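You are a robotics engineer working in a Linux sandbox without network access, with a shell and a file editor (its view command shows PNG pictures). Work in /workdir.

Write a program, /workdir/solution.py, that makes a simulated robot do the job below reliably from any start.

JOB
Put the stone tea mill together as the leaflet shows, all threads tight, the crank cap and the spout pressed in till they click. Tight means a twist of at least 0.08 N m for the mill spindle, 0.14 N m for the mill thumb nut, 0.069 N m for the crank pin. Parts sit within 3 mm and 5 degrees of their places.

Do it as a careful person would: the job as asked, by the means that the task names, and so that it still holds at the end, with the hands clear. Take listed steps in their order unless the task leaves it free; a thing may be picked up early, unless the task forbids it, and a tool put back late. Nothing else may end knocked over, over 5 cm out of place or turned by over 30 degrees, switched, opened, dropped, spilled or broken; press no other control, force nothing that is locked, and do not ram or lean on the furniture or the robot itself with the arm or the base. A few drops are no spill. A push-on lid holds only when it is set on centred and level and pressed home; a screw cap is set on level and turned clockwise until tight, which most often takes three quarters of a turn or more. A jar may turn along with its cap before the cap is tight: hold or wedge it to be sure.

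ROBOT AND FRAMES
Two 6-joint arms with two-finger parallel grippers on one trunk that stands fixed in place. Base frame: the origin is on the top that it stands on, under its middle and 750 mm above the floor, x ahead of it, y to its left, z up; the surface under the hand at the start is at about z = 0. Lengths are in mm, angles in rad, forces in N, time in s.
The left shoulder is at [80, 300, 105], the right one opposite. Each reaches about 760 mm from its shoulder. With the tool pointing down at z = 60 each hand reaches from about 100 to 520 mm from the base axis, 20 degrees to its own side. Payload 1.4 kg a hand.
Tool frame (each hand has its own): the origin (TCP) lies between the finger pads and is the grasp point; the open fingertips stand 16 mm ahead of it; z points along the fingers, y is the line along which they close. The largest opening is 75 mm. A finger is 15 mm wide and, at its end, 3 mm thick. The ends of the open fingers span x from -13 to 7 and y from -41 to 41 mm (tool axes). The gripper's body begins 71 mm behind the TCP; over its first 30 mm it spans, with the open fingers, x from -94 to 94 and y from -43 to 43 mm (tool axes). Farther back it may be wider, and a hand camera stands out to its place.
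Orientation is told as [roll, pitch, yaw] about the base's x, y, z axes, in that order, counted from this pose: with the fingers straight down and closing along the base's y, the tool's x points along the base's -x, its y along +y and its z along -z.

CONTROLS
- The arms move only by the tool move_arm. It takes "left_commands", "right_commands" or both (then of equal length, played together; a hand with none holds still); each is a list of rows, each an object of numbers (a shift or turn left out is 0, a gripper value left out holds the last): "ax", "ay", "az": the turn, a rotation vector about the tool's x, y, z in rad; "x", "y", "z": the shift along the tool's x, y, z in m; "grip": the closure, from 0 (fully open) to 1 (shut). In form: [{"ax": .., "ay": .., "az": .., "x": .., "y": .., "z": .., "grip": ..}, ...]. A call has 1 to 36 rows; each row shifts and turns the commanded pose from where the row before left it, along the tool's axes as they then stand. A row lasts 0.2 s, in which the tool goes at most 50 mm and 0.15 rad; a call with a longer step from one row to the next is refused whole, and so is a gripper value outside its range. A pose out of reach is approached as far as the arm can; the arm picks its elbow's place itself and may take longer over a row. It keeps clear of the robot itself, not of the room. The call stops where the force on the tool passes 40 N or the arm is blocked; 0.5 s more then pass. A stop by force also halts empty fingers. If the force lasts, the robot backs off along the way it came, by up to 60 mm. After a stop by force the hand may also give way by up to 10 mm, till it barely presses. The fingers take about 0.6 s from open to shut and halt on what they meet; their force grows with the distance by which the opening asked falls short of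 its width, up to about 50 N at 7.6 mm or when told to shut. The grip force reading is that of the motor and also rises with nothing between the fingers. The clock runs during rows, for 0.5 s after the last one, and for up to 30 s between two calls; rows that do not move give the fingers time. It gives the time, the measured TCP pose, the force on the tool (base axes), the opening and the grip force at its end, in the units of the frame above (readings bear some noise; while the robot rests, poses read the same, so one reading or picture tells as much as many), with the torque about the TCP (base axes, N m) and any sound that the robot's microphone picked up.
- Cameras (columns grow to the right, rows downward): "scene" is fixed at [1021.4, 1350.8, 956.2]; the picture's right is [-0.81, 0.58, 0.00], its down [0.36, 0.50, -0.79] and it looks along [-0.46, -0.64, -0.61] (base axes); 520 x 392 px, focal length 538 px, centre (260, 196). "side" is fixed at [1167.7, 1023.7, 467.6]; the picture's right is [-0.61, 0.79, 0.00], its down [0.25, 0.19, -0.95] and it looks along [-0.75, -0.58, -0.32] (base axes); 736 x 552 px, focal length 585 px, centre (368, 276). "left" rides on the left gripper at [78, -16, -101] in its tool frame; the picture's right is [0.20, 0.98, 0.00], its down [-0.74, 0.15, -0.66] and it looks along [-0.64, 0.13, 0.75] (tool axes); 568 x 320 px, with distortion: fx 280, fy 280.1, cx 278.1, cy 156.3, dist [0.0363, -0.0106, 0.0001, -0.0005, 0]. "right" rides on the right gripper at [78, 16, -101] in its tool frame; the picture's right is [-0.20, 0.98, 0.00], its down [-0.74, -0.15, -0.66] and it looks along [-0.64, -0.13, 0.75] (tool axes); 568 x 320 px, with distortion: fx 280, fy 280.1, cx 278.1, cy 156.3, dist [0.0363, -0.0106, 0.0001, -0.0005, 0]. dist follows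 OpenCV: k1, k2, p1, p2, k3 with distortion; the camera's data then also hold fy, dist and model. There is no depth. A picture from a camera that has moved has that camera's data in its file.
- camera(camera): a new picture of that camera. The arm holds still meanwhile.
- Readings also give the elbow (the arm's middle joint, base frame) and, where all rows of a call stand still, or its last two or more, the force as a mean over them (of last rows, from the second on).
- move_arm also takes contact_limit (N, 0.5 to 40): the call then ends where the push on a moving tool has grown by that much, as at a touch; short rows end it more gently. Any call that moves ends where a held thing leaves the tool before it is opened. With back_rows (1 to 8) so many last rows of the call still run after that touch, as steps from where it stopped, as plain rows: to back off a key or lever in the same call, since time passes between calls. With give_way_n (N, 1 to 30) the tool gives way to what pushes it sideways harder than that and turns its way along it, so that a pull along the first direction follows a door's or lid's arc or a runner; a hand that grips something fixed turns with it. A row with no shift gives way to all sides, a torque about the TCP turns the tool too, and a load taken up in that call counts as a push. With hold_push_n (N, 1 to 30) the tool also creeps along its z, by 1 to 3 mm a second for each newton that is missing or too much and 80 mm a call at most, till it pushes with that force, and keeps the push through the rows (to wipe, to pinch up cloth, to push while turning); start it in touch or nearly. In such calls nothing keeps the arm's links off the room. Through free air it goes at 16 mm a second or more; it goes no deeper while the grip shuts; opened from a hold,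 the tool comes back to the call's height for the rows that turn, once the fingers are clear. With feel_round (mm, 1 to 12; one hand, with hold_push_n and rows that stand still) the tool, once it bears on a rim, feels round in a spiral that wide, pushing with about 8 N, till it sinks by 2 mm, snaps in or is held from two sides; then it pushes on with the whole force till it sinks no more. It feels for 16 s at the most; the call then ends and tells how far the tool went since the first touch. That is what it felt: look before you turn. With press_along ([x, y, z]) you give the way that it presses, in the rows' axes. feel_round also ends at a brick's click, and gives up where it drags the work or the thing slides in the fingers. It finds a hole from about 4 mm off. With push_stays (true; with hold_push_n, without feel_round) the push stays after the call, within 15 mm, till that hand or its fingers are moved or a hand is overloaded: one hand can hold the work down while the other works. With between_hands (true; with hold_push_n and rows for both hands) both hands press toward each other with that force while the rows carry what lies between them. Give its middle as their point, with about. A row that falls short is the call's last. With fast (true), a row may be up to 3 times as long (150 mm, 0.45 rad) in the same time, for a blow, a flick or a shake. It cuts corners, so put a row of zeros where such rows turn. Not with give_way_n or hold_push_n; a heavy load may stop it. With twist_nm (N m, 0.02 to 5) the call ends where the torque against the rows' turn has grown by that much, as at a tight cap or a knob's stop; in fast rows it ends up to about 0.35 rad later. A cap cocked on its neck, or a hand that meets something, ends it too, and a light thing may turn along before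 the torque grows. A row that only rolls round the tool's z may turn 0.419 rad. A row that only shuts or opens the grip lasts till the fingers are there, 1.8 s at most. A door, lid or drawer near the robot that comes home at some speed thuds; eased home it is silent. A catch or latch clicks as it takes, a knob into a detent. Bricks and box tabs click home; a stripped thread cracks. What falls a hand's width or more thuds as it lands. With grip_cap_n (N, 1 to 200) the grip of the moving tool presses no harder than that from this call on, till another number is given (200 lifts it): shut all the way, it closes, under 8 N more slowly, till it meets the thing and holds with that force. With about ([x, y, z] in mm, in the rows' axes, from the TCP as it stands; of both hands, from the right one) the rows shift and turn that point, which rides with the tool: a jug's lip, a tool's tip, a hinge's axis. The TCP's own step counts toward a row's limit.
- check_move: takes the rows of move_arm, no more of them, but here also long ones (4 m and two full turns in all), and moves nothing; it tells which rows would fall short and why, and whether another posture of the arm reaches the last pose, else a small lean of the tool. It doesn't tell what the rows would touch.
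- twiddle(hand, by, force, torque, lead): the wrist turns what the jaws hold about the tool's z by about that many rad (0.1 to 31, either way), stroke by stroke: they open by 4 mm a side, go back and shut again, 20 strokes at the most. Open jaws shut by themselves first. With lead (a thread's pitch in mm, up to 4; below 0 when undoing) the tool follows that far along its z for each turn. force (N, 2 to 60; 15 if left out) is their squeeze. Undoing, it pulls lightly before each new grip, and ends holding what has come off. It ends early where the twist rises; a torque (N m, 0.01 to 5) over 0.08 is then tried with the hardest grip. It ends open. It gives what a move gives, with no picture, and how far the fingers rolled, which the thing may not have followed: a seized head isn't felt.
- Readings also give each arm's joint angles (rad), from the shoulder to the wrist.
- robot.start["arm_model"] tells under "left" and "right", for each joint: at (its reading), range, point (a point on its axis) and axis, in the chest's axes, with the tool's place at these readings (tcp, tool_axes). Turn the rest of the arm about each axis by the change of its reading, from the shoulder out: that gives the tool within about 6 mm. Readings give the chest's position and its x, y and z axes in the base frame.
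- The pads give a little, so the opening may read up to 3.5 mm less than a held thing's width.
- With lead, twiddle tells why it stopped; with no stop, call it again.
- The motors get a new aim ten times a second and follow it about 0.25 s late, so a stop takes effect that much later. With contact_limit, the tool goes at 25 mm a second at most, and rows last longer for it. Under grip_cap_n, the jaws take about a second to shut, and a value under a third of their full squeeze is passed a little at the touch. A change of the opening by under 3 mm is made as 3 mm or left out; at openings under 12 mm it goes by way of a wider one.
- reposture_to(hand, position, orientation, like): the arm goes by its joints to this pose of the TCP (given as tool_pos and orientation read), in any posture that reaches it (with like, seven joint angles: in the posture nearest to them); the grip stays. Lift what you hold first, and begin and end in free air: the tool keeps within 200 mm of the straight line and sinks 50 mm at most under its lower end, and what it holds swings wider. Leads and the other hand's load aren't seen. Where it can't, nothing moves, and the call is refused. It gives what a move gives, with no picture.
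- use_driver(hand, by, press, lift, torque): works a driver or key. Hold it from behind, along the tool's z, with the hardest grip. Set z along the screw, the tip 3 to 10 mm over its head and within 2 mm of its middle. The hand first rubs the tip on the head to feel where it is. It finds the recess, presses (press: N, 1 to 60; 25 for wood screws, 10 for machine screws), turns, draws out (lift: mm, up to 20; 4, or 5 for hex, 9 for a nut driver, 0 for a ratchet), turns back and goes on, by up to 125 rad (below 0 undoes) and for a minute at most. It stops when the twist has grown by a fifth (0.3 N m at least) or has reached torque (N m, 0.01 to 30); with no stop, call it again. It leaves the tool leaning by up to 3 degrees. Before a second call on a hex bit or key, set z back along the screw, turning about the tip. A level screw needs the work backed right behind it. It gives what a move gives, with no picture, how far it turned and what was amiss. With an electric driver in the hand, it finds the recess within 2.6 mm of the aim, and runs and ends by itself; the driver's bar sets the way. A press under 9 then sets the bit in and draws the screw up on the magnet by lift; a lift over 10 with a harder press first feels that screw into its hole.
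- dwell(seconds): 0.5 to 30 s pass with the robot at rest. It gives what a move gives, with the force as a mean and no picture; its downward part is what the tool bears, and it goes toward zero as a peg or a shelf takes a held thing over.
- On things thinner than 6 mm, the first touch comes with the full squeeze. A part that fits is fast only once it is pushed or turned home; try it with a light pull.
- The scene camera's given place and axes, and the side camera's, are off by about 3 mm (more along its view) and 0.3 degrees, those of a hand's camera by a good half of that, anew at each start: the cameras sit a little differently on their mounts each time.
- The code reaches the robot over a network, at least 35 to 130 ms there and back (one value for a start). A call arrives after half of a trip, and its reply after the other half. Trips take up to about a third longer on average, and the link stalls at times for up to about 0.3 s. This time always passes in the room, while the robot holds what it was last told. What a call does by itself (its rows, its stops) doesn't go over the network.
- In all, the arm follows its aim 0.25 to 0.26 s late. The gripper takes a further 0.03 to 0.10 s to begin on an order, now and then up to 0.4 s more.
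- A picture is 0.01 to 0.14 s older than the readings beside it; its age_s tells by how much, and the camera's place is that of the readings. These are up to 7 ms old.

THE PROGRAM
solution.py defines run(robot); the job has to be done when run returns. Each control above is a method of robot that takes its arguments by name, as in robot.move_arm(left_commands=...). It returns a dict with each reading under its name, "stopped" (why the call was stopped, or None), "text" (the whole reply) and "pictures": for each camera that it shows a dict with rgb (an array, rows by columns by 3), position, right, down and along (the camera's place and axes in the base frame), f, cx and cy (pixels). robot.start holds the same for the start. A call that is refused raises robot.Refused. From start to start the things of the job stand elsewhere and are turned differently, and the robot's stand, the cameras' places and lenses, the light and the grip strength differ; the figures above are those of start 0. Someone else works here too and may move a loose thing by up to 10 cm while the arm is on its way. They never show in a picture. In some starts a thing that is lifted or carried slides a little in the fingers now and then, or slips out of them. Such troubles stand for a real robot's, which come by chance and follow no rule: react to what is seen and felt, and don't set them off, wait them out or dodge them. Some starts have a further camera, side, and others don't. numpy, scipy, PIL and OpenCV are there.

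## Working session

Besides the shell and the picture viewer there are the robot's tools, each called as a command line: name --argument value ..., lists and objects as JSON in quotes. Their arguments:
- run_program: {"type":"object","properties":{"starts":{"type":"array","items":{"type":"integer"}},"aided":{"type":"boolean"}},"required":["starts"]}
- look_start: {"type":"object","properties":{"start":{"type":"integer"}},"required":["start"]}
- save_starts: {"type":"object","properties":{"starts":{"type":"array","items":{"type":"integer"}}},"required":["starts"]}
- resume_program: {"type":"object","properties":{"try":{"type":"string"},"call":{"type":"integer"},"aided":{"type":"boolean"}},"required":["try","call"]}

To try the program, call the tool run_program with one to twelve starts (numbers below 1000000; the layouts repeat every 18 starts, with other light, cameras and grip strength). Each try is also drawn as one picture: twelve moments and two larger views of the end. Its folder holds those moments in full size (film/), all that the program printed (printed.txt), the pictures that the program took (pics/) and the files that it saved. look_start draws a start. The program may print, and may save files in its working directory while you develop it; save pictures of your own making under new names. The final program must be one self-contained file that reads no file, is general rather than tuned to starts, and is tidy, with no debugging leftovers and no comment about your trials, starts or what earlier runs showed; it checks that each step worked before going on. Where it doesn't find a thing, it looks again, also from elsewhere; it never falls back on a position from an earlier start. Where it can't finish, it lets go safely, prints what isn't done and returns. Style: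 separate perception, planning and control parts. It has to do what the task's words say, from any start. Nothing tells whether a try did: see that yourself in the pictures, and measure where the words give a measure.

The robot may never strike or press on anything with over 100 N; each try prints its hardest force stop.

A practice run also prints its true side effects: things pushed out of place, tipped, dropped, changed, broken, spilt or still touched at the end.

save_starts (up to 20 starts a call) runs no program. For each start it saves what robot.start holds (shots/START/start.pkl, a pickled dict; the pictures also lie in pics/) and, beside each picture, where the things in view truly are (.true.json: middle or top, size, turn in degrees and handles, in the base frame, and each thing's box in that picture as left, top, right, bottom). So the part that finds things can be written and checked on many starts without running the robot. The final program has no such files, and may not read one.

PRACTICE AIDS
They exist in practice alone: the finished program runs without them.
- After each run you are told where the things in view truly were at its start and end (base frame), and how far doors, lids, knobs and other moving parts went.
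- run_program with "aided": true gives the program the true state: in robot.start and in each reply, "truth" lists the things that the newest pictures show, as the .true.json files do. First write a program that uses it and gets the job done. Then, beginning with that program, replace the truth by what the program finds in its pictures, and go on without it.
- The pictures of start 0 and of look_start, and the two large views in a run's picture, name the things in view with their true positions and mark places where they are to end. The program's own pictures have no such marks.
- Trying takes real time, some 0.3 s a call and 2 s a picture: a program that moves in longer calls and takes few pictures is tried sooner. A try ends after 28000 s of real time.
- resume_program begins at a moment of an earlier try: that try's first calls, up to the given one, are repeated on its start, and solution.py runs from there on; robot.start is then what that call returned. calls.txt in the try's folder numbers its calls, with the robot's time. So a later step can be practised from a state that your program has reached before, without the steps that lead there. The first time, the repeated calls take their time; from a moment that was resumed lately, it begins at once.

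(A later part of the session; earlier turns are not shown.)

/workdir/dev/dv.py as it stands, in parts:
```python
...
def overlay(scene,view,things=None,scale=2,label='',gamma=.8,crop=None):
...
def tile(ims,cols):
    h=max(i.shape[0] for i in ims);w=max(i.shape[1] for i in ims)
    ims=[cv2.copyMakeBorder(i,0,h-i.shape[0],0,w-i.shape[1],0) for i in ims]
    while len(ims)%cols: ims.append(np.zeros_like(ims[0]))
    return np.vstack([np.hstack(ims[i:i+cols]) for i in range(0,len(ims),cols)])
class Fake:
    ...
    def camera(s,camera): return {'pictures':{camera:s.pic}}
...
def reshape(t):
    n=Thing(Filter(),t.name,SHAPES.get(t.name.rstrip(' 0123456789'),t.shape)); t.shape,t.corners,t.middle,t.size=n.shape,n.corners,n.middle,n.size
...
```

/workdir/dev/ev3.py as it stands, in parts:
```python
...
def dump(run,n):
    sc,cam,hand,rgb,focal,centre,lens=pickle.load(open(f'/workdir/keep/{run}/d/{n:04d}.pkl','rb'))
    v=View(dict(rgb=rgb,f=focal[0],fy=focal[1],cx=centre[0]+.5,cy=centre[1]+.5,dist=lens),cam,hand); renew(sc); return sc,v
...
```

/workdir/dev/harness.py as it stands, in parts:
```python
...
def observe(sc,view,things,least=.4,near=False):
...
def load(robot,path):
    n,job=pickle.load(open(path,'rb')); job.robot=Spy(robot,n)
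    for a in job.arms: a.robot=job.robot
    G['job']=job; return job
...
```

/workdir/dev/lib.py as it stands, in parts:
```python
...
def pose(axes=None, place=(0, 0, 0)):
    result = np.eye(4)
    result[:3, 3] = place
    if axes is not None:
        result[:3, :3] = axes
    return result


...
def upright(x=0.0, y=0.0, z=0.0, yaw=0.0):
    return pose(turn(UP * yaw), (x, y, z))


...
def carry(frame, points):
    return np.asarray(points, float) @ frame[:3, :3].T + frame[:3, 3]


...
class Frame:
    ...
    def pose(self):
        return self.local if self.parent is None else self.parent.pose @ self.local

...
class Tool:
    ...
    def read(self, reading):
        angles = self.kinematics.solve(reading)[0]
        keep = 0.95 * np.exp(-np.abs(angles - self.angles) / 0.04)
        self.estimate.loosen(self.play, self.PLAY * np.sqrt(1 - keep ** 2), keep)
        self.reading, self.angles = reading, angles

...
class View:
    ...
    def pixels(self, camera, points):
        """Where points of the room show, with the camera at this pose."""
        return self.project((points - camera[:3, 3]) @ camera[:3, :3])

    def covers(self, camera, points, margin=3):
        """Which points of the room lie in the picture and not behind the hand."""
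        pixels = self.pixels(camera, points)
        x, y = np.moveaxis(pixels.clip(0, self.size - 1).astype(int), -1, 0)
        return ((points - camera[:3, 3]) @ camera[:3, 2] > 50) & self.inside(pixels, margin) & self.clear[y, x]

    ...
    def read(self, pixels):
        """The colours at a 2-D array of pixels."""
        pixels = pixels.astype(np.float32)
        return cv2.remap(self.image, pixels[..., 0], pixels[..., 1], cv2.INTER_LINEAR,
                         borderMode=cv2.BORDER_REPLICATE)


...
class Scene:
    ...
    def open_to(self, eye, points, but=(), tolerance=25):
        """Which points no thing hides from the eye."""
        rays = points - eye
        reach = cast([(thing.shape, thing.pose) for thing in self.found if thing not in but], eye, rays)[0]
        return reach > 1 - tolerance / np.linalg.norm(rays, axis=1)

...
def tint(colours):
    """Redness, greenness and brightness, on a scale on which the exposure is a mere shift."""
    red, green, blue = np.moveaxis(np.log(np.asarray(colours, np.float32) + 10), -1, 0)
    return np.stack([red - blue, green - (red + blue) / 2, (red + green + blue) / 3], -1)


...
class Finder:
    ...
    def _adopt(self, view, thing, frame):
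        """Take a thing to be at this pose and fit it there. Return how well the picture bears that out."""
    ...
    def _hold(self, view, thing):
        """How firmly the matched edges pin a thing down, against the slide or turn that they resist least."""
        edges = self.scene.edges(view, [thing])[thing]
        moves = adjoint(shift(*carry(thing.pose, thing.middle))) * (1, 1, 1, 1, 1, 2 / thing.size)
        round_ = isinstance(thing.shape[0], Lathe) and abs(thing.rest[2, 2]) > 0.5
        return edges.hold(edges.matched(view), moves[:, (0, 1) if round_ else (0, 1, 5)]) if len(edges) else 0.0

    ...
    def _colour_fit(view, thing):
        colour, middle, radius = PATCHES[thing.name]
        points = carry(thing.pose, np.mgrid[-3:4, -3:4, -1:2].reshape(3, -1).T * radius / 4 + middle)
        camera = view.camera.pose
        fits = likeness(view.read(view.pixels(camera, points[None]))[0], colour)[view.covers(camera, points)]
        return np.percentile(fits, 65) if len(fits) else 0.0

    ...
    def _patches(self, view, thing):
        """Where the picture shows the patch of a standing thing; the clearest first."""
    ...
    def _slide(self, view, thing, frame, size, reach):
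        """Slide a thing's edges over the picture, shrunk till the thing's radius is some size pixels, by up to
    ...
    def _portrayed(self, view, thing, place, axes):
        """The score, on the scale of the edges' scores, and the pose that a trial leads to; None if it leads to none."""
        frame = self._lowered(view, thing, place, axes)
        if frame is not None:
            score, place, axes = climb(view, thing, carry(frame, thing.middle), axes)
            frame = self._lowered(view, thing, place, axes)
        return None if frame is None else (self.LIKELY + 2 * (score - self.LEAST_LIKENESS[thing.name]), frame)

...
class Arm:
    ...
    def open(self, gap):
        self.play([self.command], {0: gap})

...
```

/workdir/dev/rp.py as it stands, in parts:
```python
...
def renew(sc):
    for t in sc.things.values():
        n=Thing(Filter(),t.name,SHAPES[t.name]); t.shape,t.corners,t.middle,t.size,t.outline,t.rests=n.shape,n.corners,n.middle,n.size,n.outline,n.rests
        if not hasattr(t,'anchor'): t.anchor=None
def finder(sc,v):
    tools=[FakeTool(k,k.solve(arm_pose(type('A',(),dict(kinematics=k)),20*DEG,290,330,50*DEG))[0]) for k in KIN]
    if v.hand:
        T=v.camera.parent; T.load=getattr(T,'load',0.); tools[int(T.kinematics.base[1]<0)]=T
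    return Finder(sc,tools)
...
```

```bash
cd /workdir; cat dev/rp.py | head -30; cat > tmp/r1.py <<'E'
import sys; sys.path.insert(0,'/workdir/dev')
from rp import *
ims=[]
for n in (6,9,58,271,1111):
    sc,v=dump('030_start99',n); t=sc[SPOUT]; F=finder(sc,v); t.trust=0; t.anchor=None
    T=upright(443,555,0,116*DEG)
    pl=F._patches(v,t); e=np.linalg.norm((pl-T[:3,3])[:,:2],axis=1)
    print(n,'patch rank',np.argmin(e),e.min().round(1),len(pl))
    best=None
    for yaw in (116,-64):
        before=sc.state
        o,fr=max((F._slide(v,t,upright(443,555,0,(yaw+s)*DEG),40,.3) for s in (-7,-3,0,3,7)),key=lambda m:m[0])
        fit=F._adopt(v,t,fr); sh=sc.observe(v,[t],0,near=True).get(t)
        u=v.pixels(v.camera.pose,carry(t.pose,t.middle))
        print('  yaw',yaw,'outline %.2f fit %.2f share %.2f hold %.2f colour %.2f'%(o,fit,sh,F._hold(v,t),F._colour_fit(v,t)),'rgb',v.read(u[None,None])[0,0],t.pose[:2,3],'portrait',[round(float(x[0]),2) for x in filter(None,[ (setattr(t,'trust',0),F._portrayed(v,t,carry(t.pose,t.middle),t.pose[:3,:3]))[1]])])
        t.trust=1
        ims.append(overlay(sc,v,[t],6,f'{n} {yaw}',1,(max(u[0]-30,0),max(u[1]-30,0),u[0]+30,u[1]+30)))
        sc.state=before
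cv2.imwrite('/tmp/a.jpg',tile(ims,4))
E
python3 tmp/r1.py
```

```text
"""replay the finder on dumps"""
from dv import *
class FakeTool:
    def __init__(s,k,a): s.kinematics,s.angles=k,a
_r=Fake(0); KIN=[Kinematics(_r.start,s) for s in('left','right')]
def renew(sc):
    for t in sc.things.values():
        n=Thing(Filter(),t.name,SHAPES[t.name]); t.shape,t.corners,t.middle,t.size,t.outline,t.rests=n.shape,n.corners,n.middle,n.size,n.outline,n.rests
        if not hasattr(t,'anchor'): t.anchor=None
def finder(sc,v):
    tools=[FakeTool(k,k.solve(arm_pose(type('A',(),dict(kinematics=k)),20*DEG,290,330,50*DEG))[0]) for k in KIN]
    if v.hand:
        T=v.camera.parent; T.load=getattr(T,'load',0.); tools[int(T.kinematics.base[1]<0)]=T
    return Finder(sc,tools)
def matches(run,n,name,anchor):
    sc,v=dump(run,n); renew(sc); F=finder(sc,v); t=sc[name]; t.trust=0; t.anchor=np.array(anchor,float); out=[]
    for k,rest in enumerate(t.rests):
        for s,fr,c in F._matches(v,t,rest,None): out.append((round(s,2),k,carry(fr,t.middle).round(),bool(c)))
    return sorted(out,key=lambda a:-a[0]),sc,v
6 patch rank 34 21.6 37
  yaw 116 outline 0.78 fit 0.68 share 0.77 hold 0.61 colour 0.58 rgb [189.22 207.2  159.58] [438.72 562.11] portrait [0.63]
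  yaw -64 outline 0.76 fit 0.55 share 0.64 hold 0.35 colour 0.58 rgb [189.08 207.05 159.39] [432.45 565.42] portrait [0.55]
9 patch rank 24 1.0 33
  yaw 116 outline 0.71 fit 0.48 share 0.56 hold 0.46 colour 0.59 rgb [188.95 207.74 161.65] [444.   544.71] portrait [0.66]
  yaw -64 outline 0.64 fit 0.40 share 0.43 hold 0.31 colour 0.59 rgb [189.12 207.92 161.8 ] [445.51 546.5 ] portrait [0.55]
58 patch rank 22 18.4 27
  yaw 116 outline 0.76 fit 0.49 share 0.60 hold 0.45 colour 0.55 rgb [191.47 208.54 155.99] [442.34 555.16] portrait [0.59]
  yaw -64 outline 0.57 fit 0.38 share 0.43 hold 0.35 colour 0.55 rgb [193.21 211.   158.43] [443.94 554.53] portrait [0.39]
271 patch rank 20 6.1 23
  yaw 116 outline 0.72 fit 0.46 share 0.54 hold 0.37 colour 0.58 rgb [196.49 214.88 168.31] [444.21 551.78] portrait [0.65]
  yaw -64 outline 0.69 fit 0.41 share 0.48 hold 0.37 colour 0.58 rgb [196.14 214.48 167.94] [444.47 552.15] portrait [0.57]
1111 patch rank 19 3.2 25
  yaw 116 outline 0.72 fit 0.49 share 0.56 hold 0.43 colour 0.60 rgb [185.07 202.42 158.65] [442.3  552.57] portrait [0.65]
  yaw -64 outline 0.67 fit 0.45 share 0.52 hold 0.37 colour 0.60 rgb [185.23 202.6  158.9 ] [442.87 552.98] portrait [0.56]
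```

View /tmp/a.jpg

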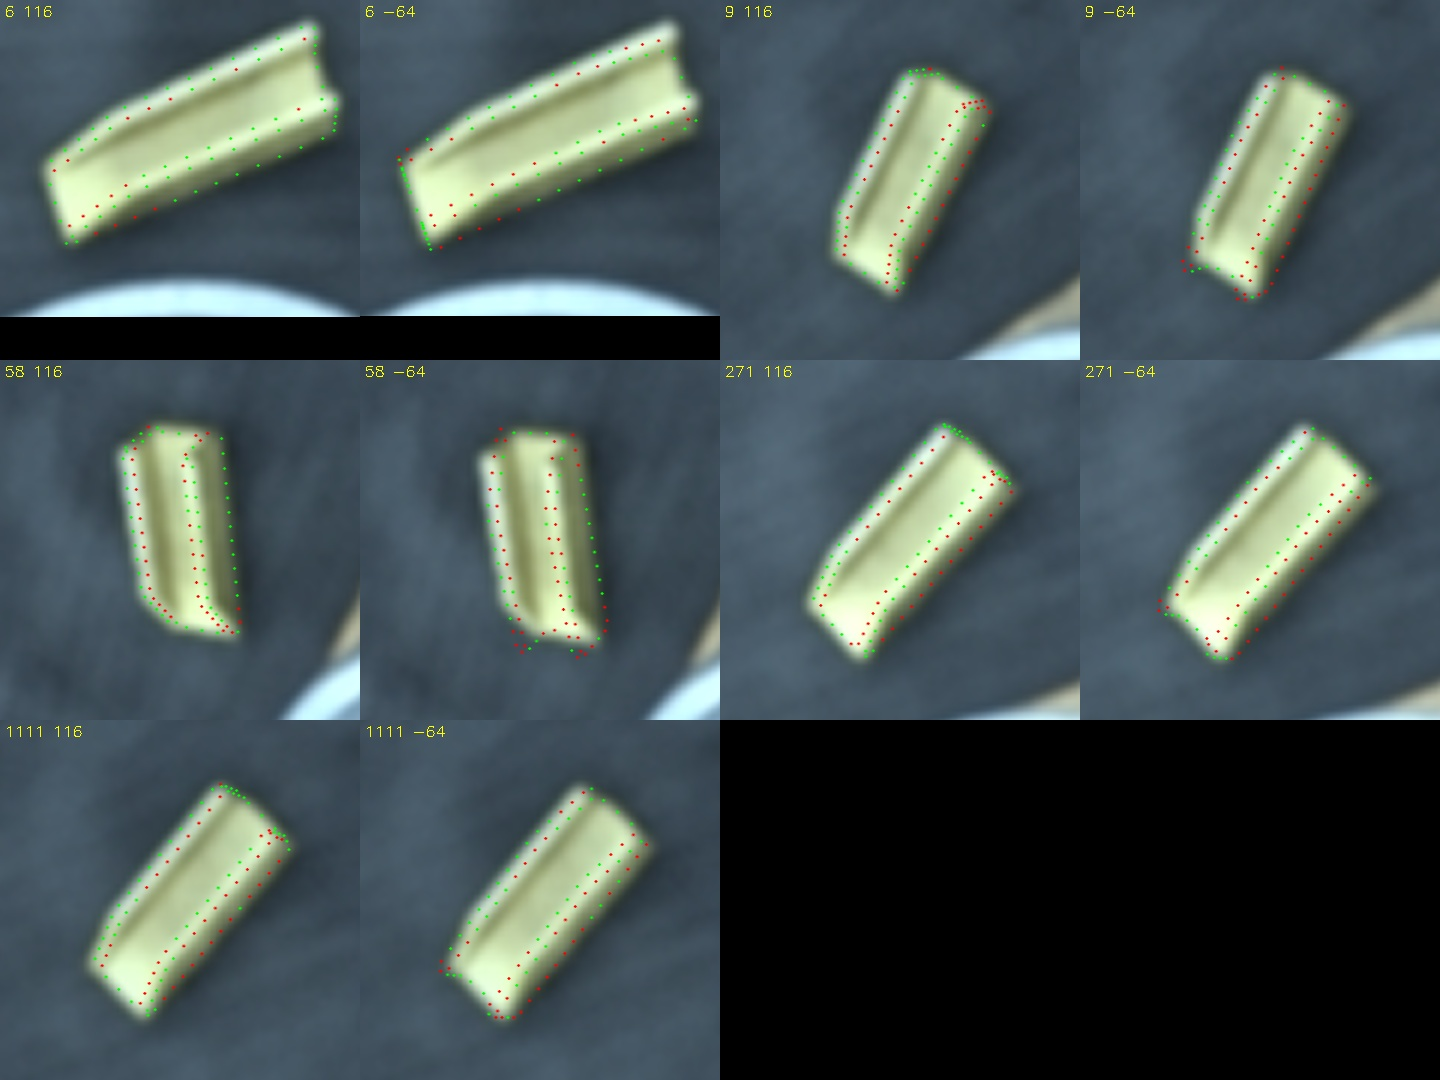

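```bash
cd /workdir; ls runs | sed 's/_start.*//' | sort | uniq -c; cat > tmp/r2.py <<'E'
import sys; sys.path.insert(0,'/workdir/dev')
from rp import *
from multiprocessing import Pool
def one(run):
    out=[]; fs=sorted(glob.glob(f'/workdir/runs/{run}/d/*.pkl'))
    for f in fs[:22]+fs[22::12]:
        try: sc,v=dump(run,int(f[-8:-4]))
        except Exception as e: continue
        if not v.hand: continue
        renew(sc); side='L' if v.camera.parent.kinematics.base[1]>0 else 'R'
        m=cv2.erode((~v.clear).astype(np.uint8),np.ones((21,21)))>0
        if m.sum()<500: continue
        ft=np.median(tint(v.image[m]),0); row={'f':ft}; C=v.camera.pose
        for n in ('mill base','peg board','runner stone','hopper lid','powder bowl',SPOUT,'paper cup'):
            t=sc[n]
            if t.trust==2 and t.known and not t.parent:
                col,mid,r=PATCHES[n]; p=carry(t.pose,np.mgrid[-2:3,-2:3,0:1].reshape(3,-1).T*r/5+mid)
                ok=v.covers(C,p)&sc.open_to(C[:3,3],p,[t],5)
                if ok.mean()>.7: row[n]=np.median(tint(v.read(v.pixels(C,p[None]))[0][ok]),0)
        out.append((run,side,row))
    return out
if __name__=='__main__':
    runs=[os.path.basename(r) for r in sorted(glob.glob('/workdir/runs/0[23]*_start*')) if os.path.exists(r+'/d')]
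    with Pool(2) as P: R=sum(P.map(one,runs),[])
    pickle.dump(R,open('/workdir/tmp/wb.pkl','wb')); print(len(runs),len(R))
E
time python3 tmp/r2.py
```

```text
      1 002
      1 003
      1 004
      2 005
      1 006
      1 007
      1 008
      1 009
      1 010
      3 011
      4 012
     12 013
     12 014
     12 015
      4 016
      8 017
     12 018
     12 019
      1 020
      1 021
      1 022
      1 023
      1 024
      1 025
     12 026
      3 028
     12 029
     12 030
44 761
real	0m14.685s
user	0m26.222s
sys	0m1.189s
```

```bash
cd /workdir; cat > tmp/r3.py <<'E'
import pickle,numpy as np,collections
np.set_printoptions(precision=3,suppress=True,linewidth=170)
R=pickle.load(open('/workdir/tmp/wb.pkl','rb')); G=collections.defaultdict(list)
for run,side,row in R: G[run,side].append(row)
F=np.array([r['f'] for _,_,r in R]); print('finger mean',F.mean(0),'sd',F.std(0),'within cam sd',np.mean([np.std([r['f'] for r in g],0) for g in G.values() if len(g)>3],0))
M={k:np.median([r['f'] for r in g],0) for k,g in G.items()}
print('99',M['030_start99','L'],M['030_start99','R']); A=np.array(list(M.values())); print('range',A.min(0),A.max(0),'sd',A.std(0),'mean',A.mean(0))
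for n in ('mill base','peg board','runner stone','hopper lid','powder bowl','bamboo spout','paper cup'):
    X=np.array([r[n] for _,_,r in R if n in r]); f=np.array([r['f'] for _,_,r in R if n in r]); m=np.array([M[a,b] for a,b,r in R if n in r])
    k=[np.polyfit(f[:,i],X[:,i],1)[0] for i in range(3)]
    print(n,len(X),'mean',X.mean(0),'sd',X.std(0),'per picture',(X-f).std(0),'per cam',(X-m).std(0),'slope',np.array(k))
E
python3 tmp/r3.py
```

```text
finger mean [-0.093  0.003  4.247] sd [0.095 0.015 0.25 ] within cam sd [0.027 0.003 0.172]
99 [-0.335  0.045  4.558] [-0.002 -0.009  4.488]
range [-0.335 -0.021  3.772] [0.148 0.045 4.759] sd [0.079 0.012 0.178] mean [-0.112  0.002  4.274]
mill base 153 mean [0.06  0.028 5.226] sd [0.226 0.03  0.222] per picture [0.23  0.025 0.246] per cam [0.221 0.024 0.228] slope [0.377 1.063 0.411]
peg board 132 mean [0.402 0.059 5.197] sd [0.099 0.021 0.186] per picture [0.06  0.017 0.255] per cam [0.062 0.017 0.211] slope [0.93  0.859 0.273]
runner stone 67 mean [0.508 0.162 4.869] sd [0.26  0.07  0.236] per picture [0.227 0.071 0.239] per cam [0.235 0.071 0.255] slope [ 1.686 -0.068  0.49 ]
hopper lid 142 mean [ 0.497 -0.108  4.686] sd [0.158 0.035 0.319] per picture [0.128 0.033 0.263] per cam [0.133 0.033 0.27 ] slope [1.169 0.932 0.783]
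powder bowl 100 mean [-0.046  0.02   5.186] sd [0.103 0.014 0.233] per picture [0.089 0.009 0.295] per cam [0.083 0.009 0.233] slope [0.701 0.879 0.296]
bamboo spout 147 mean [0.395 0.133 4.95 ] sd [0.139 0.038 0.266] per picture [0.121 0.038 0.299] per cam [0.121 0.037 0.289] slope [1.208 0.832 0.308]
paper cup 45 mean [-0.033  0.032  5.141] sd [0.08  0.021 0.215] per picture [0.039 0.011 0.244] per cam [0.036 0.01  0.223] slope [0.77  1.    0.402]
```

```bash
cd /workdir; L=runs/030_start99/log.txt; sed -n '420,436p;500,545p;720,804p' $L | cut -c1-200
```

```text
 434  881.5 l inner.screw          n17 p(304,539,168) lag(1.8,-1.1,1.8) F(3,-3,0) Tz0.06 g25.2/32  
 435  882.5 l screw.open           n1  p(293,544,167) lag(-8.7,3.8,1.3) F(1,0,-0) Tz0.00 g44.1/0  
 436  885.2 l inner.screw          n10 p(296,539,168) lag(-10.8,4.8,2.2) F(0,0,0) Tz-0.02 g44.1/0  
 437  886.1 l settle.slide         n2  p(304,536,169) lag(-12.8,6.5,2.5) F(-2,-0,-1) Tz-0.03 g44.1/0  
 438  887.7 l screw.close          n1  p(306,537,169) lag(-10.9,7.3,2.8) F(0,-0,-1) Tz-0.02 g25.2/32  
 439  892.6 l inner.screw          n17 p(304,539,168) lag(1.9,-1.0,3.1) F(3,-4,0) Tz0.08 g25.2/32  
 440  893.5 l screw.open           n1  p(292,545,167) lag(-10.3,5.2,2.3) F(0,-1,-0) Tz0.03 g44.1/0  
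 441  896.1 l inner.screw          n10 p(296,539,166) lag(-10.9,4.8,1.4) F(-2,-1,-1) Tz0.03 g44.1/0  
 442  897.1 l settle.slide         n2  p(304,537,167) lag(-13.6,7.4,1.8) F(-2,-2,-1) Tz0.00 g44.1/0  
 443  898.7 l screw.close          n1  p(306,539,167) lag(-11.5,9.3,1.8) F(-1,0,0) Tz-0.05 g24.9/32  
 444  903.5 l inner.screw          n17 p(305,538,167) lag(3.2,-1.5,1.4) F(4,-5,-1) Tz0.09 g24.9/32  
 445        look screw.look       cam(1.8,-0.4,-0.4) base=0.94 board=1.00 stone=0.70 crank=0.85 nut=0.90 pin=0.80 grip=0.95 bowl=0.55 sieve=0.93 
 446  905.1 l screw.open           n1  p(292,544,166) lag(-11.1,4.9,1.0) F(-1,-0,-2) Tz0.01 g43.8/0  
 447  907.7 l inner.screw          n10 p(290,510,170) lag(-15.3,-25.5,3.2) F(-2,-7,-3) Tz-0.14 g43.8/0  
TROUBLE mill thumb nut | something is in the left hand's way | call 447 in inner.screw.settle
SAVED t447 call 447 t 907.7
 448  908.9 l recover.pause        n3  p(291,510,170) lag(-15.1,-25.5,3.4) F(-0,-7,1) Tz-0.13 g43.8/0  
 502  973.8 l settle.slide         n1  p(311,456,182) lag(1.7,0.4,-2.8) F(0,-1,0) Tz0.02 g10.8/36 rel(-0.0,-0.1,12.8)(0.2,-0.1)  
 503  975.2 l lower.slide          n4  p(311,456,174) lag(1.1,0.4,1.9) F(1,0,3) Tz-0.03 g10.8/36 rel(0.1,0.1,5.7)(0.0,0.3)  
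 504  976.0 l lower.slide          n1  p(311,455,174) lag(1.3,0.0,5.4) F(-0,1,5) Tz-0.05 g10.8/36 rel(0.1,-0.6,5.4)(-0.5,1.0)  
 505  977.4 l let_go.open          n1  p(311,456,174) lag(1.0,0.4,5.7) F(-0,0,1) Tz-0.01 g25.8/0  
 506  978.8 l let_go.go            n4  p(294,445,210) lag(2.8,0.7,-3.4) F(-1,-1,-1) Tz0.02 g25.8/0  
 507        look bring.look       cam(0.0,0.4,-0.1) base=0.91 stone=0.73 nut=0.78 
 507        need crank=0.88 guesses 0 moved (0.1,0.1,-0.0) 0.2deg
 507        need pin=0.85 guesses 0 moved (-0.4,0.1,0.7) 0.1deg
        plan strokes left(15,-33,97) cpu0.2
 509  981.6 l reach_for.travel     n8  p(301,450,224) lag(1.3,0.2,-0.7) F(-2,-2,-3) Tz0.01 g30.0/0  
 510        look reach_for.look   cam(0.2,0.0,-0.1) base=0.90 stone=0.72 nut=0.85 hopper=1.00 lid=0.73 
 510        need crank=0.66 guesses 6 moved (0.0,0.0,-0.0) 0.0deg
 510        need pin=0.81 guesses 0 moved (-0.2,0.3,0.2) 0.2deg
 511  983.3 l reach_for.go         n2  p(306,452,202) lag(2.6,-0.5,-1.2) F(0,1,2) Tz0.01 g30.0/0  
 512        look reach_for.look   cam(-0.0,-0.4,0.1) base=0.89 board=1.00 stone=0.73 crank=0.79 nut=0.76 
 512        need pin=0.80 guesses 0 moved (-0.1,-0.3,0.1) 0.1deg
 513  984.4 l reach_for.go         n1  p(308,455,183) lag(1.6,-0.3,-1.0) F(-1,-0,-1) Tz-0.01 g30.0/0  
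 514  985.2 l reach_for.go         n1  p(310,457,178) lag(1.3,0.2,0.1) F(1,0,0) Tz-0.03 g30.0/0  
 517  987.0 l screw.close          n1  p(310,456,178) lag(1.5,-0.9,-0.1) F(-1,0,2) Tz0.02 g11.1/36  
 518  990.0 l inner.screw          n10 p(311,459,177) lag(0.7,-1.9,-0.1) F(-2,-0,1) Tz0.06 g11.1/35  
 519        look screw.look       cam(-0.4,0.8,0.4) base=1.00 board=1.00 stone=0.63 nut=0.70 grip=0.96 cap=0.87 bowl=0.73 sieve=0.88 cup=1.00 
 519        need crank=0.82 guesses 0 moved (0.0,0.1,-0.0) 0.0deg
 520  991.4 l screw.open           n1  p(310,460,177) lag(0.6,-1.1,-0.3) F(-1,-1,0) Tz0.01 g30.0/0  
 521  994.0 l inner.screw          n10 p(316,453,177) lag(1.2,-0.9,0.2) F(1,0,-0) Tz0.01 g30.0/0  
 522  995.7 l screw.close          n1  p(315,454,177) lag(0.8,-0.4,0.1) F(1,-0,1) Tz-0.03 g11.1/34  
 523 1000.4 l inner.screw          n18 p(311,460,176) lag(0.8,-1.0,-0.2) F(-1,-0,-0) Tz0.03 g11.1/34  
 524 1001.4 l screw.open           n1  p(311,459,176) lag(1.0,-1.4,-0.2) F(-2,-0,-1) Tz0.03 g30.0/0  
 525 1004.0 l inner.screw          n10 p(316,454,176) lag(1.9,-0.8,-0.6) F(-2,-1,-1) Tz-0.03 g30.0/0  
 526 1005.4 l screw.close          n1  p(315,454,176) lag(1.4,-1.0,-0.4) F(1,-0,1) Tz0.02 g11.1/35  
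 527 1009.8 l inner.screw          n18 p(311,460,176) lag(1.2,-0.9,-0.7) F(1,-0,1) Tz0.06 g11.1/35  
 528 1010.8 l screw.open           n1  p(311,459,176) lag(1.3,-1.6,-0.7) F(-0,-2,-1) Tz-0.01 g30.0/0  
 529 1013.6 l inner.screw          n11 p(314,454,176) lag(0.5,-1.2,-0.2) F(-2,-1,-1) Tz0.03 g30.0/0  
 530 1015.2 l screw.close          n1  p(315,454,176) lag(1.2,-1.0,-0.4) F(-0,-1,-1) Tz0.02 g11.1/35  
 531 1019.4 l inner.screw          n18 p(312,459,176) lag(2.0,-2.3,-0.5) F(-2,-1,0) Tz0.06 g11.1/35  
 532 1020.4 l screw.open           n1  p(312,460,176) lag(1.5,-1.4,-0.4) F(-0,-1,0) Tz0.03 g30.0/0  
 533 1023.3 l inner.screw          n11 p(316,453,176) lag(1.9,-2.1,0.2) F(-0,1,0) Tz-0.04 g30.0/0  
 534 1024.1 l settle.slide         n1  p(315,454,176) lag(2.7,-3.2,0.2) F(-1,-1,-1) Tz0.03 g30.0/0  
 535 1025.5 l screw.close          n1  p(315,454,176) lag(2.8,-3.2,0.3) F(2,1,1) Tz0.00 g11.1/36  
 536 1029.7 l inner.screw          n18 p(312,459,176) lag(1.9,-2.2,0.6) F(0,-0,0) Tz0.05 g11.1/37  
 537        look screw.look       cam(-0.6,0.8,0.2) base=1.00 board=1.00 stone=0.59 nut=0.69 grip=0.96 cap=0.87 bowl=0.72 sieve=0.88 cup=1.00 
 537        need crank=0.84 guesses 0 moved (0.0,0.0,-0.0) 0.7deg
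 538 1031.2 l screw.open           n1  p(312,460,176) lag(1.9,-2.3,0.6) F(-0,0,-0) Tz0.00 g30.0/0  
 539 1034.0 l inner.screw          n10 p(317,452,174) lag(1.5,-1.9,-0.8) F(-1,-0,-0) Tz-0.01 g30.0/0  
 540 1034.8 l settle.slide         n1  p(316,453,174) lag(2.4,-3.5,-0.6) F(0,-1,-0) Tz0.00 g30.0/0  
 541 1036.4 l screw.close          n1  p(315,454,174) lag(1.6,-3.1,-0.6) F(-0,0,0) Tz0.01 g11.1/35  
 542 1040.6 l inner.screw          n18 p(311,460,174) lag(-0.1,-0.3,-2.1) F(-3,-1,-0) Tz0.00 g11.1/35  
 700 1293.7 l inner.screw          n5  p(301,456,171) lag(-0.4,1.5,1.0) F(-0,-1,-0) Tz0.12 g10.8/36  
 701 1294.7 l screw.open           n1  p(300,456,170) lag(-0.6,1.2,0.1) F(0,-0,-0) Tz0.04 g30.0/0  
 702 1295.8 l inner.screw          n3  p(303,453,171) lag(-0.0,-0.7,0.3) F(-2,0,-2) Tz-0.03 g30.0/0  
 703 1297.5 l screw.close          n1  p(302,454,170) lag(-0.7,-0.3,0.1) F(-2,-2,0) Tz-0.01 g11.1/36  
 704 1298.7 l inner.screw          n18 p(302,454,170) lag(4.4,-5.5,0.1) F(-1,-0,-0) Tz-0.11 g11.1/35 stopped in row 4 (left hand): the torque grew by the amount asked; the commanded pose is now the me
 705        look screw.look       cam(0.4,0.0,0.3) base=0.84 stone=0.88 hopper=0.80 leaflet=1.00 
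 705        need crank=0.71 guesses 6 moved (0.0,0.0,-0.0) 0.2deg
 706 1300.5 l screw.open           n1  p(302,453,171) lag(-0.5,-0.3,0.0) F(-2,0,-1) Tz0.02 g30.0/0  
 707 1301.6 l inner.screw          n2  p(302,452,171) lag(-0.3,-2.3,0.3) F(1,2,1) Tz-0.03 g30.0/0  
 708 1302.4 l settle.slide         n1  p(302,454,170) lag(-1.1,-2.6,-0.2) F(-1,-0,-1) Tz0.00 g30.0/0  
 709 1304.6 l screw.close          n1  p(302,454,170) lag(-1.0,-2.3,-0.1) F(-0,-1,-0) Tz0.03 g11.1/33  
 710 1306.2 l inner.screw          n5  p(299,452,170) lag(-1.9,-2.6,-0.3) F(0,0,2) Tz0.13 g11.1/33  
 711 1307.2 l screw.open           n1  p(299,453,170) lag(-1.5,-1.5,-0.3) F(0,1,0) Tz0.03 g30.0/0  
 712 1308.4 l inner.screw          n3  p(302,453,170) lag(-0.5,-1.0,-0.6) F(-2,-1,-2) Tz-0.02 g30.0/0  
 713 1310.0 l screw.close          n1  p(301,453,171) lag(-1.3,-1.5,0.2) F(-1,-0,-0) Tz-0.02 g11.1/34  
 714 1311.6 l inner.screw          n18 p(300,453,171) lag(2.2,-7.2,0.6) F(-0,-1,-0) Tz-0.13 g11.4/34 stopped in row 4 (left hand): the torque grew by the amount asked; the commanded pose is now the me
 715        look screw.look       cam(0.2,-0.2,0.2) base=0.84 stone=0.86 hopper=0.76 leaflet=1.00 
 715        need crank=0.70 guesses 6 moved (0.0,0.0,-0.0) 1.0deg
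 716 1313.4 l screw.open           n1  p(300,452,171) lag(0.2,-0.3,0.1) F(1,-0,-0) Tz-0.02 g30.3/0  
 717 1314.6 l inner.screw          n3  p(300,453,170) lag(-0.7,-1.4,0.3) F(-0,-1,-0) Tz-0.02 g30.3/0  
 718 1316.2 l screw.close          n1  p(301,453,171) lag(-0.2,-1.3,1.2) F(2,1,2) Tz-0.08 g11.1/36  
 719 1317.7 l inner.screw          n5  p(299,456,171) lag(-0.4,1.2,2.2) F(2,0,1) Tz0.19 g10.8/35  
 720        look screw.look       cam(0.4,-0.1,0.0) base=0.86 stone=0.88 hopper=0.79 lid=0.77 leaflet=1.00 
 720        need crank=0.81 guesses 0 moved (0.0,0.0,-0.0) 1.0deg
 721 1319.2 l screw.open           n1  p(299,455,171) lag(-0.2,0.9,2.0) F(-0,0,-1) Tz0.00 g30.0/0  
 722 1320.4 l inner.screw          n3  p(299,454,168) lag(-0.6,-0.6,-0.2) F(-1,-0,-0) Tz-0.06 g30.0/0  
 723 1321.2 l settle.slide         n1  p(299,454,170) lag(-1.0,-0.7,-0.1) F(-1,-0,-1) Tz-0.01 g30.0/0  
TROUBLE crank pin | the crank pin doesn't get tight | call 723 in inner.screw
SAVED t723 call 723 t 1321.2
 724 1322.4 l recover.pause        n3  p(299,454,171) lag(-1.0,-0.7,-0.0) F(-0,-1,-1) Tz0.00 g30.0/0  
 726 1326.8 l look_out.travel      n12 p(328,492,302) lag(-1.7,-0.5,-3.5) F(-0,1,1) Tz-0.06 g75.0/0  
 727        look inspect.look     cam(-0.1,-0.1,0.5) base=0.98 stone=0.81 crank=0.79 nut=0.77 hopper=0.77 lid=0.85 leaflet=0.87 
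 727        need pin=0.90 guesses 0 moved (0.1,-0.3,0.2) 0.4deg
        plan strokes left(10,-37,103) cpu0.3
 729 1332.3 l reach_for.travel     n20 p(291,452,211) lag(0.3,-0.2,1.6) F(3,1,2) Tz0.02 g29.4/0  
 730        look reach_for.look   cam(0.2,-0.3,0.0) base=0.87 board=1.00 stone=0.70 nut=0.83 cap=0.94 hopper=0.97 lid=0.81 
 730        need crank=0.69 guesses 6 moved (0.0,0.0,-0.0) 0.1deg
 730        need pin=0.80 guesses 0 moved (-0.4,0.3,-0.0) 0.1deg
 731 1334.1 l reach_for.go         n1  p(292,455,197) lag(-0.1,0.6,1.2) F(2,1,2) Tz0.01 g29.4/0  
 732        look reach_for.look   cam(-0.1,-0.3,0.1) base=0.90 board=1.00 stone=0.75 crank=0.70 nut=0.73 cap=0.92 hopper=0.98 lid=0.76 
 732        need pin=0.75 guesses 1 moved (0.0,-0.0,0.0) 0.0deg
 733 1335.5 l reach_for.go         n2  p(296,455,175) lag(0.6,0.1,-0.6) F(2,2,2) Tz-0.02 g29.4/0  
 734 1336.3 l reach_for.go         n1  p(296,456,170) lag(0.5,-0.6,-0.8) F(0,2,0) Tz-0.01 g29.4/0  
 737 1337.9 l screw.close          n1  p(296,456,170) lag(0.7,-0.7,-1.3) F(-1,-1,-0) Tz0.01 g11.1/37  
 738 1342.5 l inner.screw          n10 p(292,459,170) lag(-4.5,-2.2,-2.0) F(-0,-1,-0) Tz0.12 g11.1/33  
 739        look screw.look       cam(-0.2,0.4,-0.1) base=0.66 board=0.96 stone=0.61 nut=0.73 grip=0.98 bowl=0.80 sieve=0.88 cup=1.00 
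 739        need crank=0.74 guesses 6 moved (-0.0,0.0,0.0) 6.5deg
 740 1344.4 l screw.open           n1  p(292,460,170) lag(-3.7,-1.8,-1.3) F(-0,-1,-0) Tz0.01 g30.0/0  
 741 1347.4 l inner.screw          n11 p(291,456,171) lag(0.2,-0.1,-0.4) F(1,1,0) Tz0.01 g30.0/0  
 742 1348.8 l screw.close          n1  p(291,456,172) lag(-0.3,-0.0,0.5) F(1,0,0) Tz-0.04 g11.1/36  
 743 1352.6 l inner.screw          n19 p(285,459,172) lag(-1.0,-2.6,2.4) F(0,-1,0) Tz-0.14 g10.8/35 stopped in row 10 (left hand): the torque grew by the amount asked; the commanded pose is now the me
 744        look screw.look       cam(0.1,-0.0,0.1) base=0.87 board=1.00 stone=0.78 cap=0.94 hopper=0.85 lid=0.78 
 744        need crank=0.78 guesses 6 moved (-0.0,0.0,-0.0) 3.3deg
 745 1354.7 l screw.open           n1  p(286,459,172) lag(0.3,-0.3,0.0) F(1,1,0) Tz-0.01 g30.0/0  
 746 1355.9 l inner.screw          n3  p(286,456,169) lag(1.0,-1.0,-0.8) F(-0,-1,-1) Tz-0.06 g30.0/0  
 747 1357.2 l screw.close          n1  p(284,457,169) lag(-0.2,-0.7,-0.9) F(-2,-1,1) Tz0.03 g11.1/35  
 748 1358.9 l inner.screw          n5  p(282,459,169) lag(-1.8,0.8,-1.5) F(0,1,1) Tz0.14 g11.1/34  
 749        look screw.look       cam(0.1,0.1,-0.1) base=0.87 board=1.00 stone=0.79 cap=0.86 hopper=0.83 lid=0.81 
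 749        need crank=0.66 guesses 6 moved (0.0,0.0,-0.0) 3.2deg
 750 1360.9 l screw.open           n1  p(281,459,169) lag(-2.2,0.8,-1.4) F(-1,-0,0) Tz0.05 g30.0/0  
 751 1362.1 l inner.screw          n3  p(282,457,171) lag(0.7,-1.4,-0.5) F(1,-0,-0) Tz-0.03 g30.0/0  
 752 1364.0 l screw.close          n1  p(281,457,171) lag(0.0,-1.4,-0.3) F(-1,0,1) Tz-0.03 g11.1/35  
 753 1365.7 l inner.screw          n5  p(276,459,171) lag(-3.0,-0.6,0.9) F(1,0,-0) Tz0.08 g11.1/36  
 754 1366.6 l screw.open           n1  p(278,460,170) lag(-1.9,0.6,-0.1) F(1,1,-0) Tz0.04 g30.3/0  
 755 1368.2 l inner.screw          n5  p(284,457,170) lag(1.4,-1.8,-0.6) F(-1,-1,-1) Tz-0.05 g30.3/0  
 756 1369.0 l settle.slide         n1  p(283,459,170) lag(1.4,-1.7,-0.3) F(0,-1,-1) Tz0.02 g30.3/0  
 757 1370.4 l screw.close          n1  p(281,457,170) lag(0.3,-3.5,-0.4) F(0,-0,-0) Tz-0.01 g11.4/36  
 758 1371.7 l inner.screw          n19 p(281,456,170) lag(2.8,-6.8,-0.7) F(0,-0,1) Tz-0.14 g11.1/35 stopped in row 4 (left hand): the torque grew by the amount asked; the commanded pose is now the mea
 759        look screw.look       cam(0.2,-0.0,0.3) base=0.86 stone=0.74 nut=0.57 leaflet=0.97 
 759        need crank=0.85 guesses 0 moved (-0.0,0.0,-0.0) 1.5deg
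 760 1373.1 l screw.open           n1  p(281,456,170) lag(0.0,0.0,0.0) F(-0,-0,-0) Tz0.01 g30.0/0  
 761 1374.1 l inner.screw          n2  p(281,459,170) lag(1.0,0.1,-0.5) F(-1,-1,-1) Tz-0.01 g30.0/0  
 762 1375.6 l screw.close          n1  p(281,459,170) lag(0.5,-0.3,-0.5) F(0,-1,0) Tz0.08 g11.1/36  
 763 1377.2 l inner.screw          n5  p(277,460,170) lag(-1.3,0.5,-0.6) F(1,0,0) Tz0.14 g11.1/36  
 764        look screw.look       cam(0.2,0.7,-0.2) base=0.86 stone=0.95 hopper=0.80 leaflet=1.00 
 764        need crank=0.74 guesses 6 moved (0.0,0.0,-0.0) 2.0deg
 765 1379.2 l screw.open           n1  p(278,459,170) lag(-0.7,-0.7,-1.0) F(-1,-0,-1) Tz0.02 g30.0/0  
 766 1380.5 l inner.screw          n3  p(279,459,170) lag(1.7,-0.6,-1.0) F(2,0,1) Tz-0.04 g30.0/0  
 767 1382.0 l screw.close          n1  p(278,459,170) lag(0.1,-0.7,-1.1) F(2,0,1) Tz-0.01 g11.1/35  
 768 1383.6 l inner.screw          n5  p(273,461,170) lag(-2.8,0.6,-1.0) F(0,1,1) Tz0.14 g11.1/36  
 769        look screw.look       cam(0.3,0.1,-0.3) base=0.86 stone=0.88 hopper=0.81 leaflet=1.00 
 769        need crank=0.80 guesses 6 moved (-0.0,0.0,-0.0) 2.8deg
 770 1385.6 l let_go.open          n1  p(274,460,170) lag(-2.6,0.1,-1.1) F(-0,1,-0) Tz0.04 g26.1/0  
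 771 1386.5 l let_go.go            n2  p(274,456,193) lag(-1.5,-0.0,-1.8) F(-2,-0,-1) Tz-0.01 g26.1/0  
DONE crank pin call 771 t 1386 in mill (-72.9,33.6,126.6) yaw -25
```

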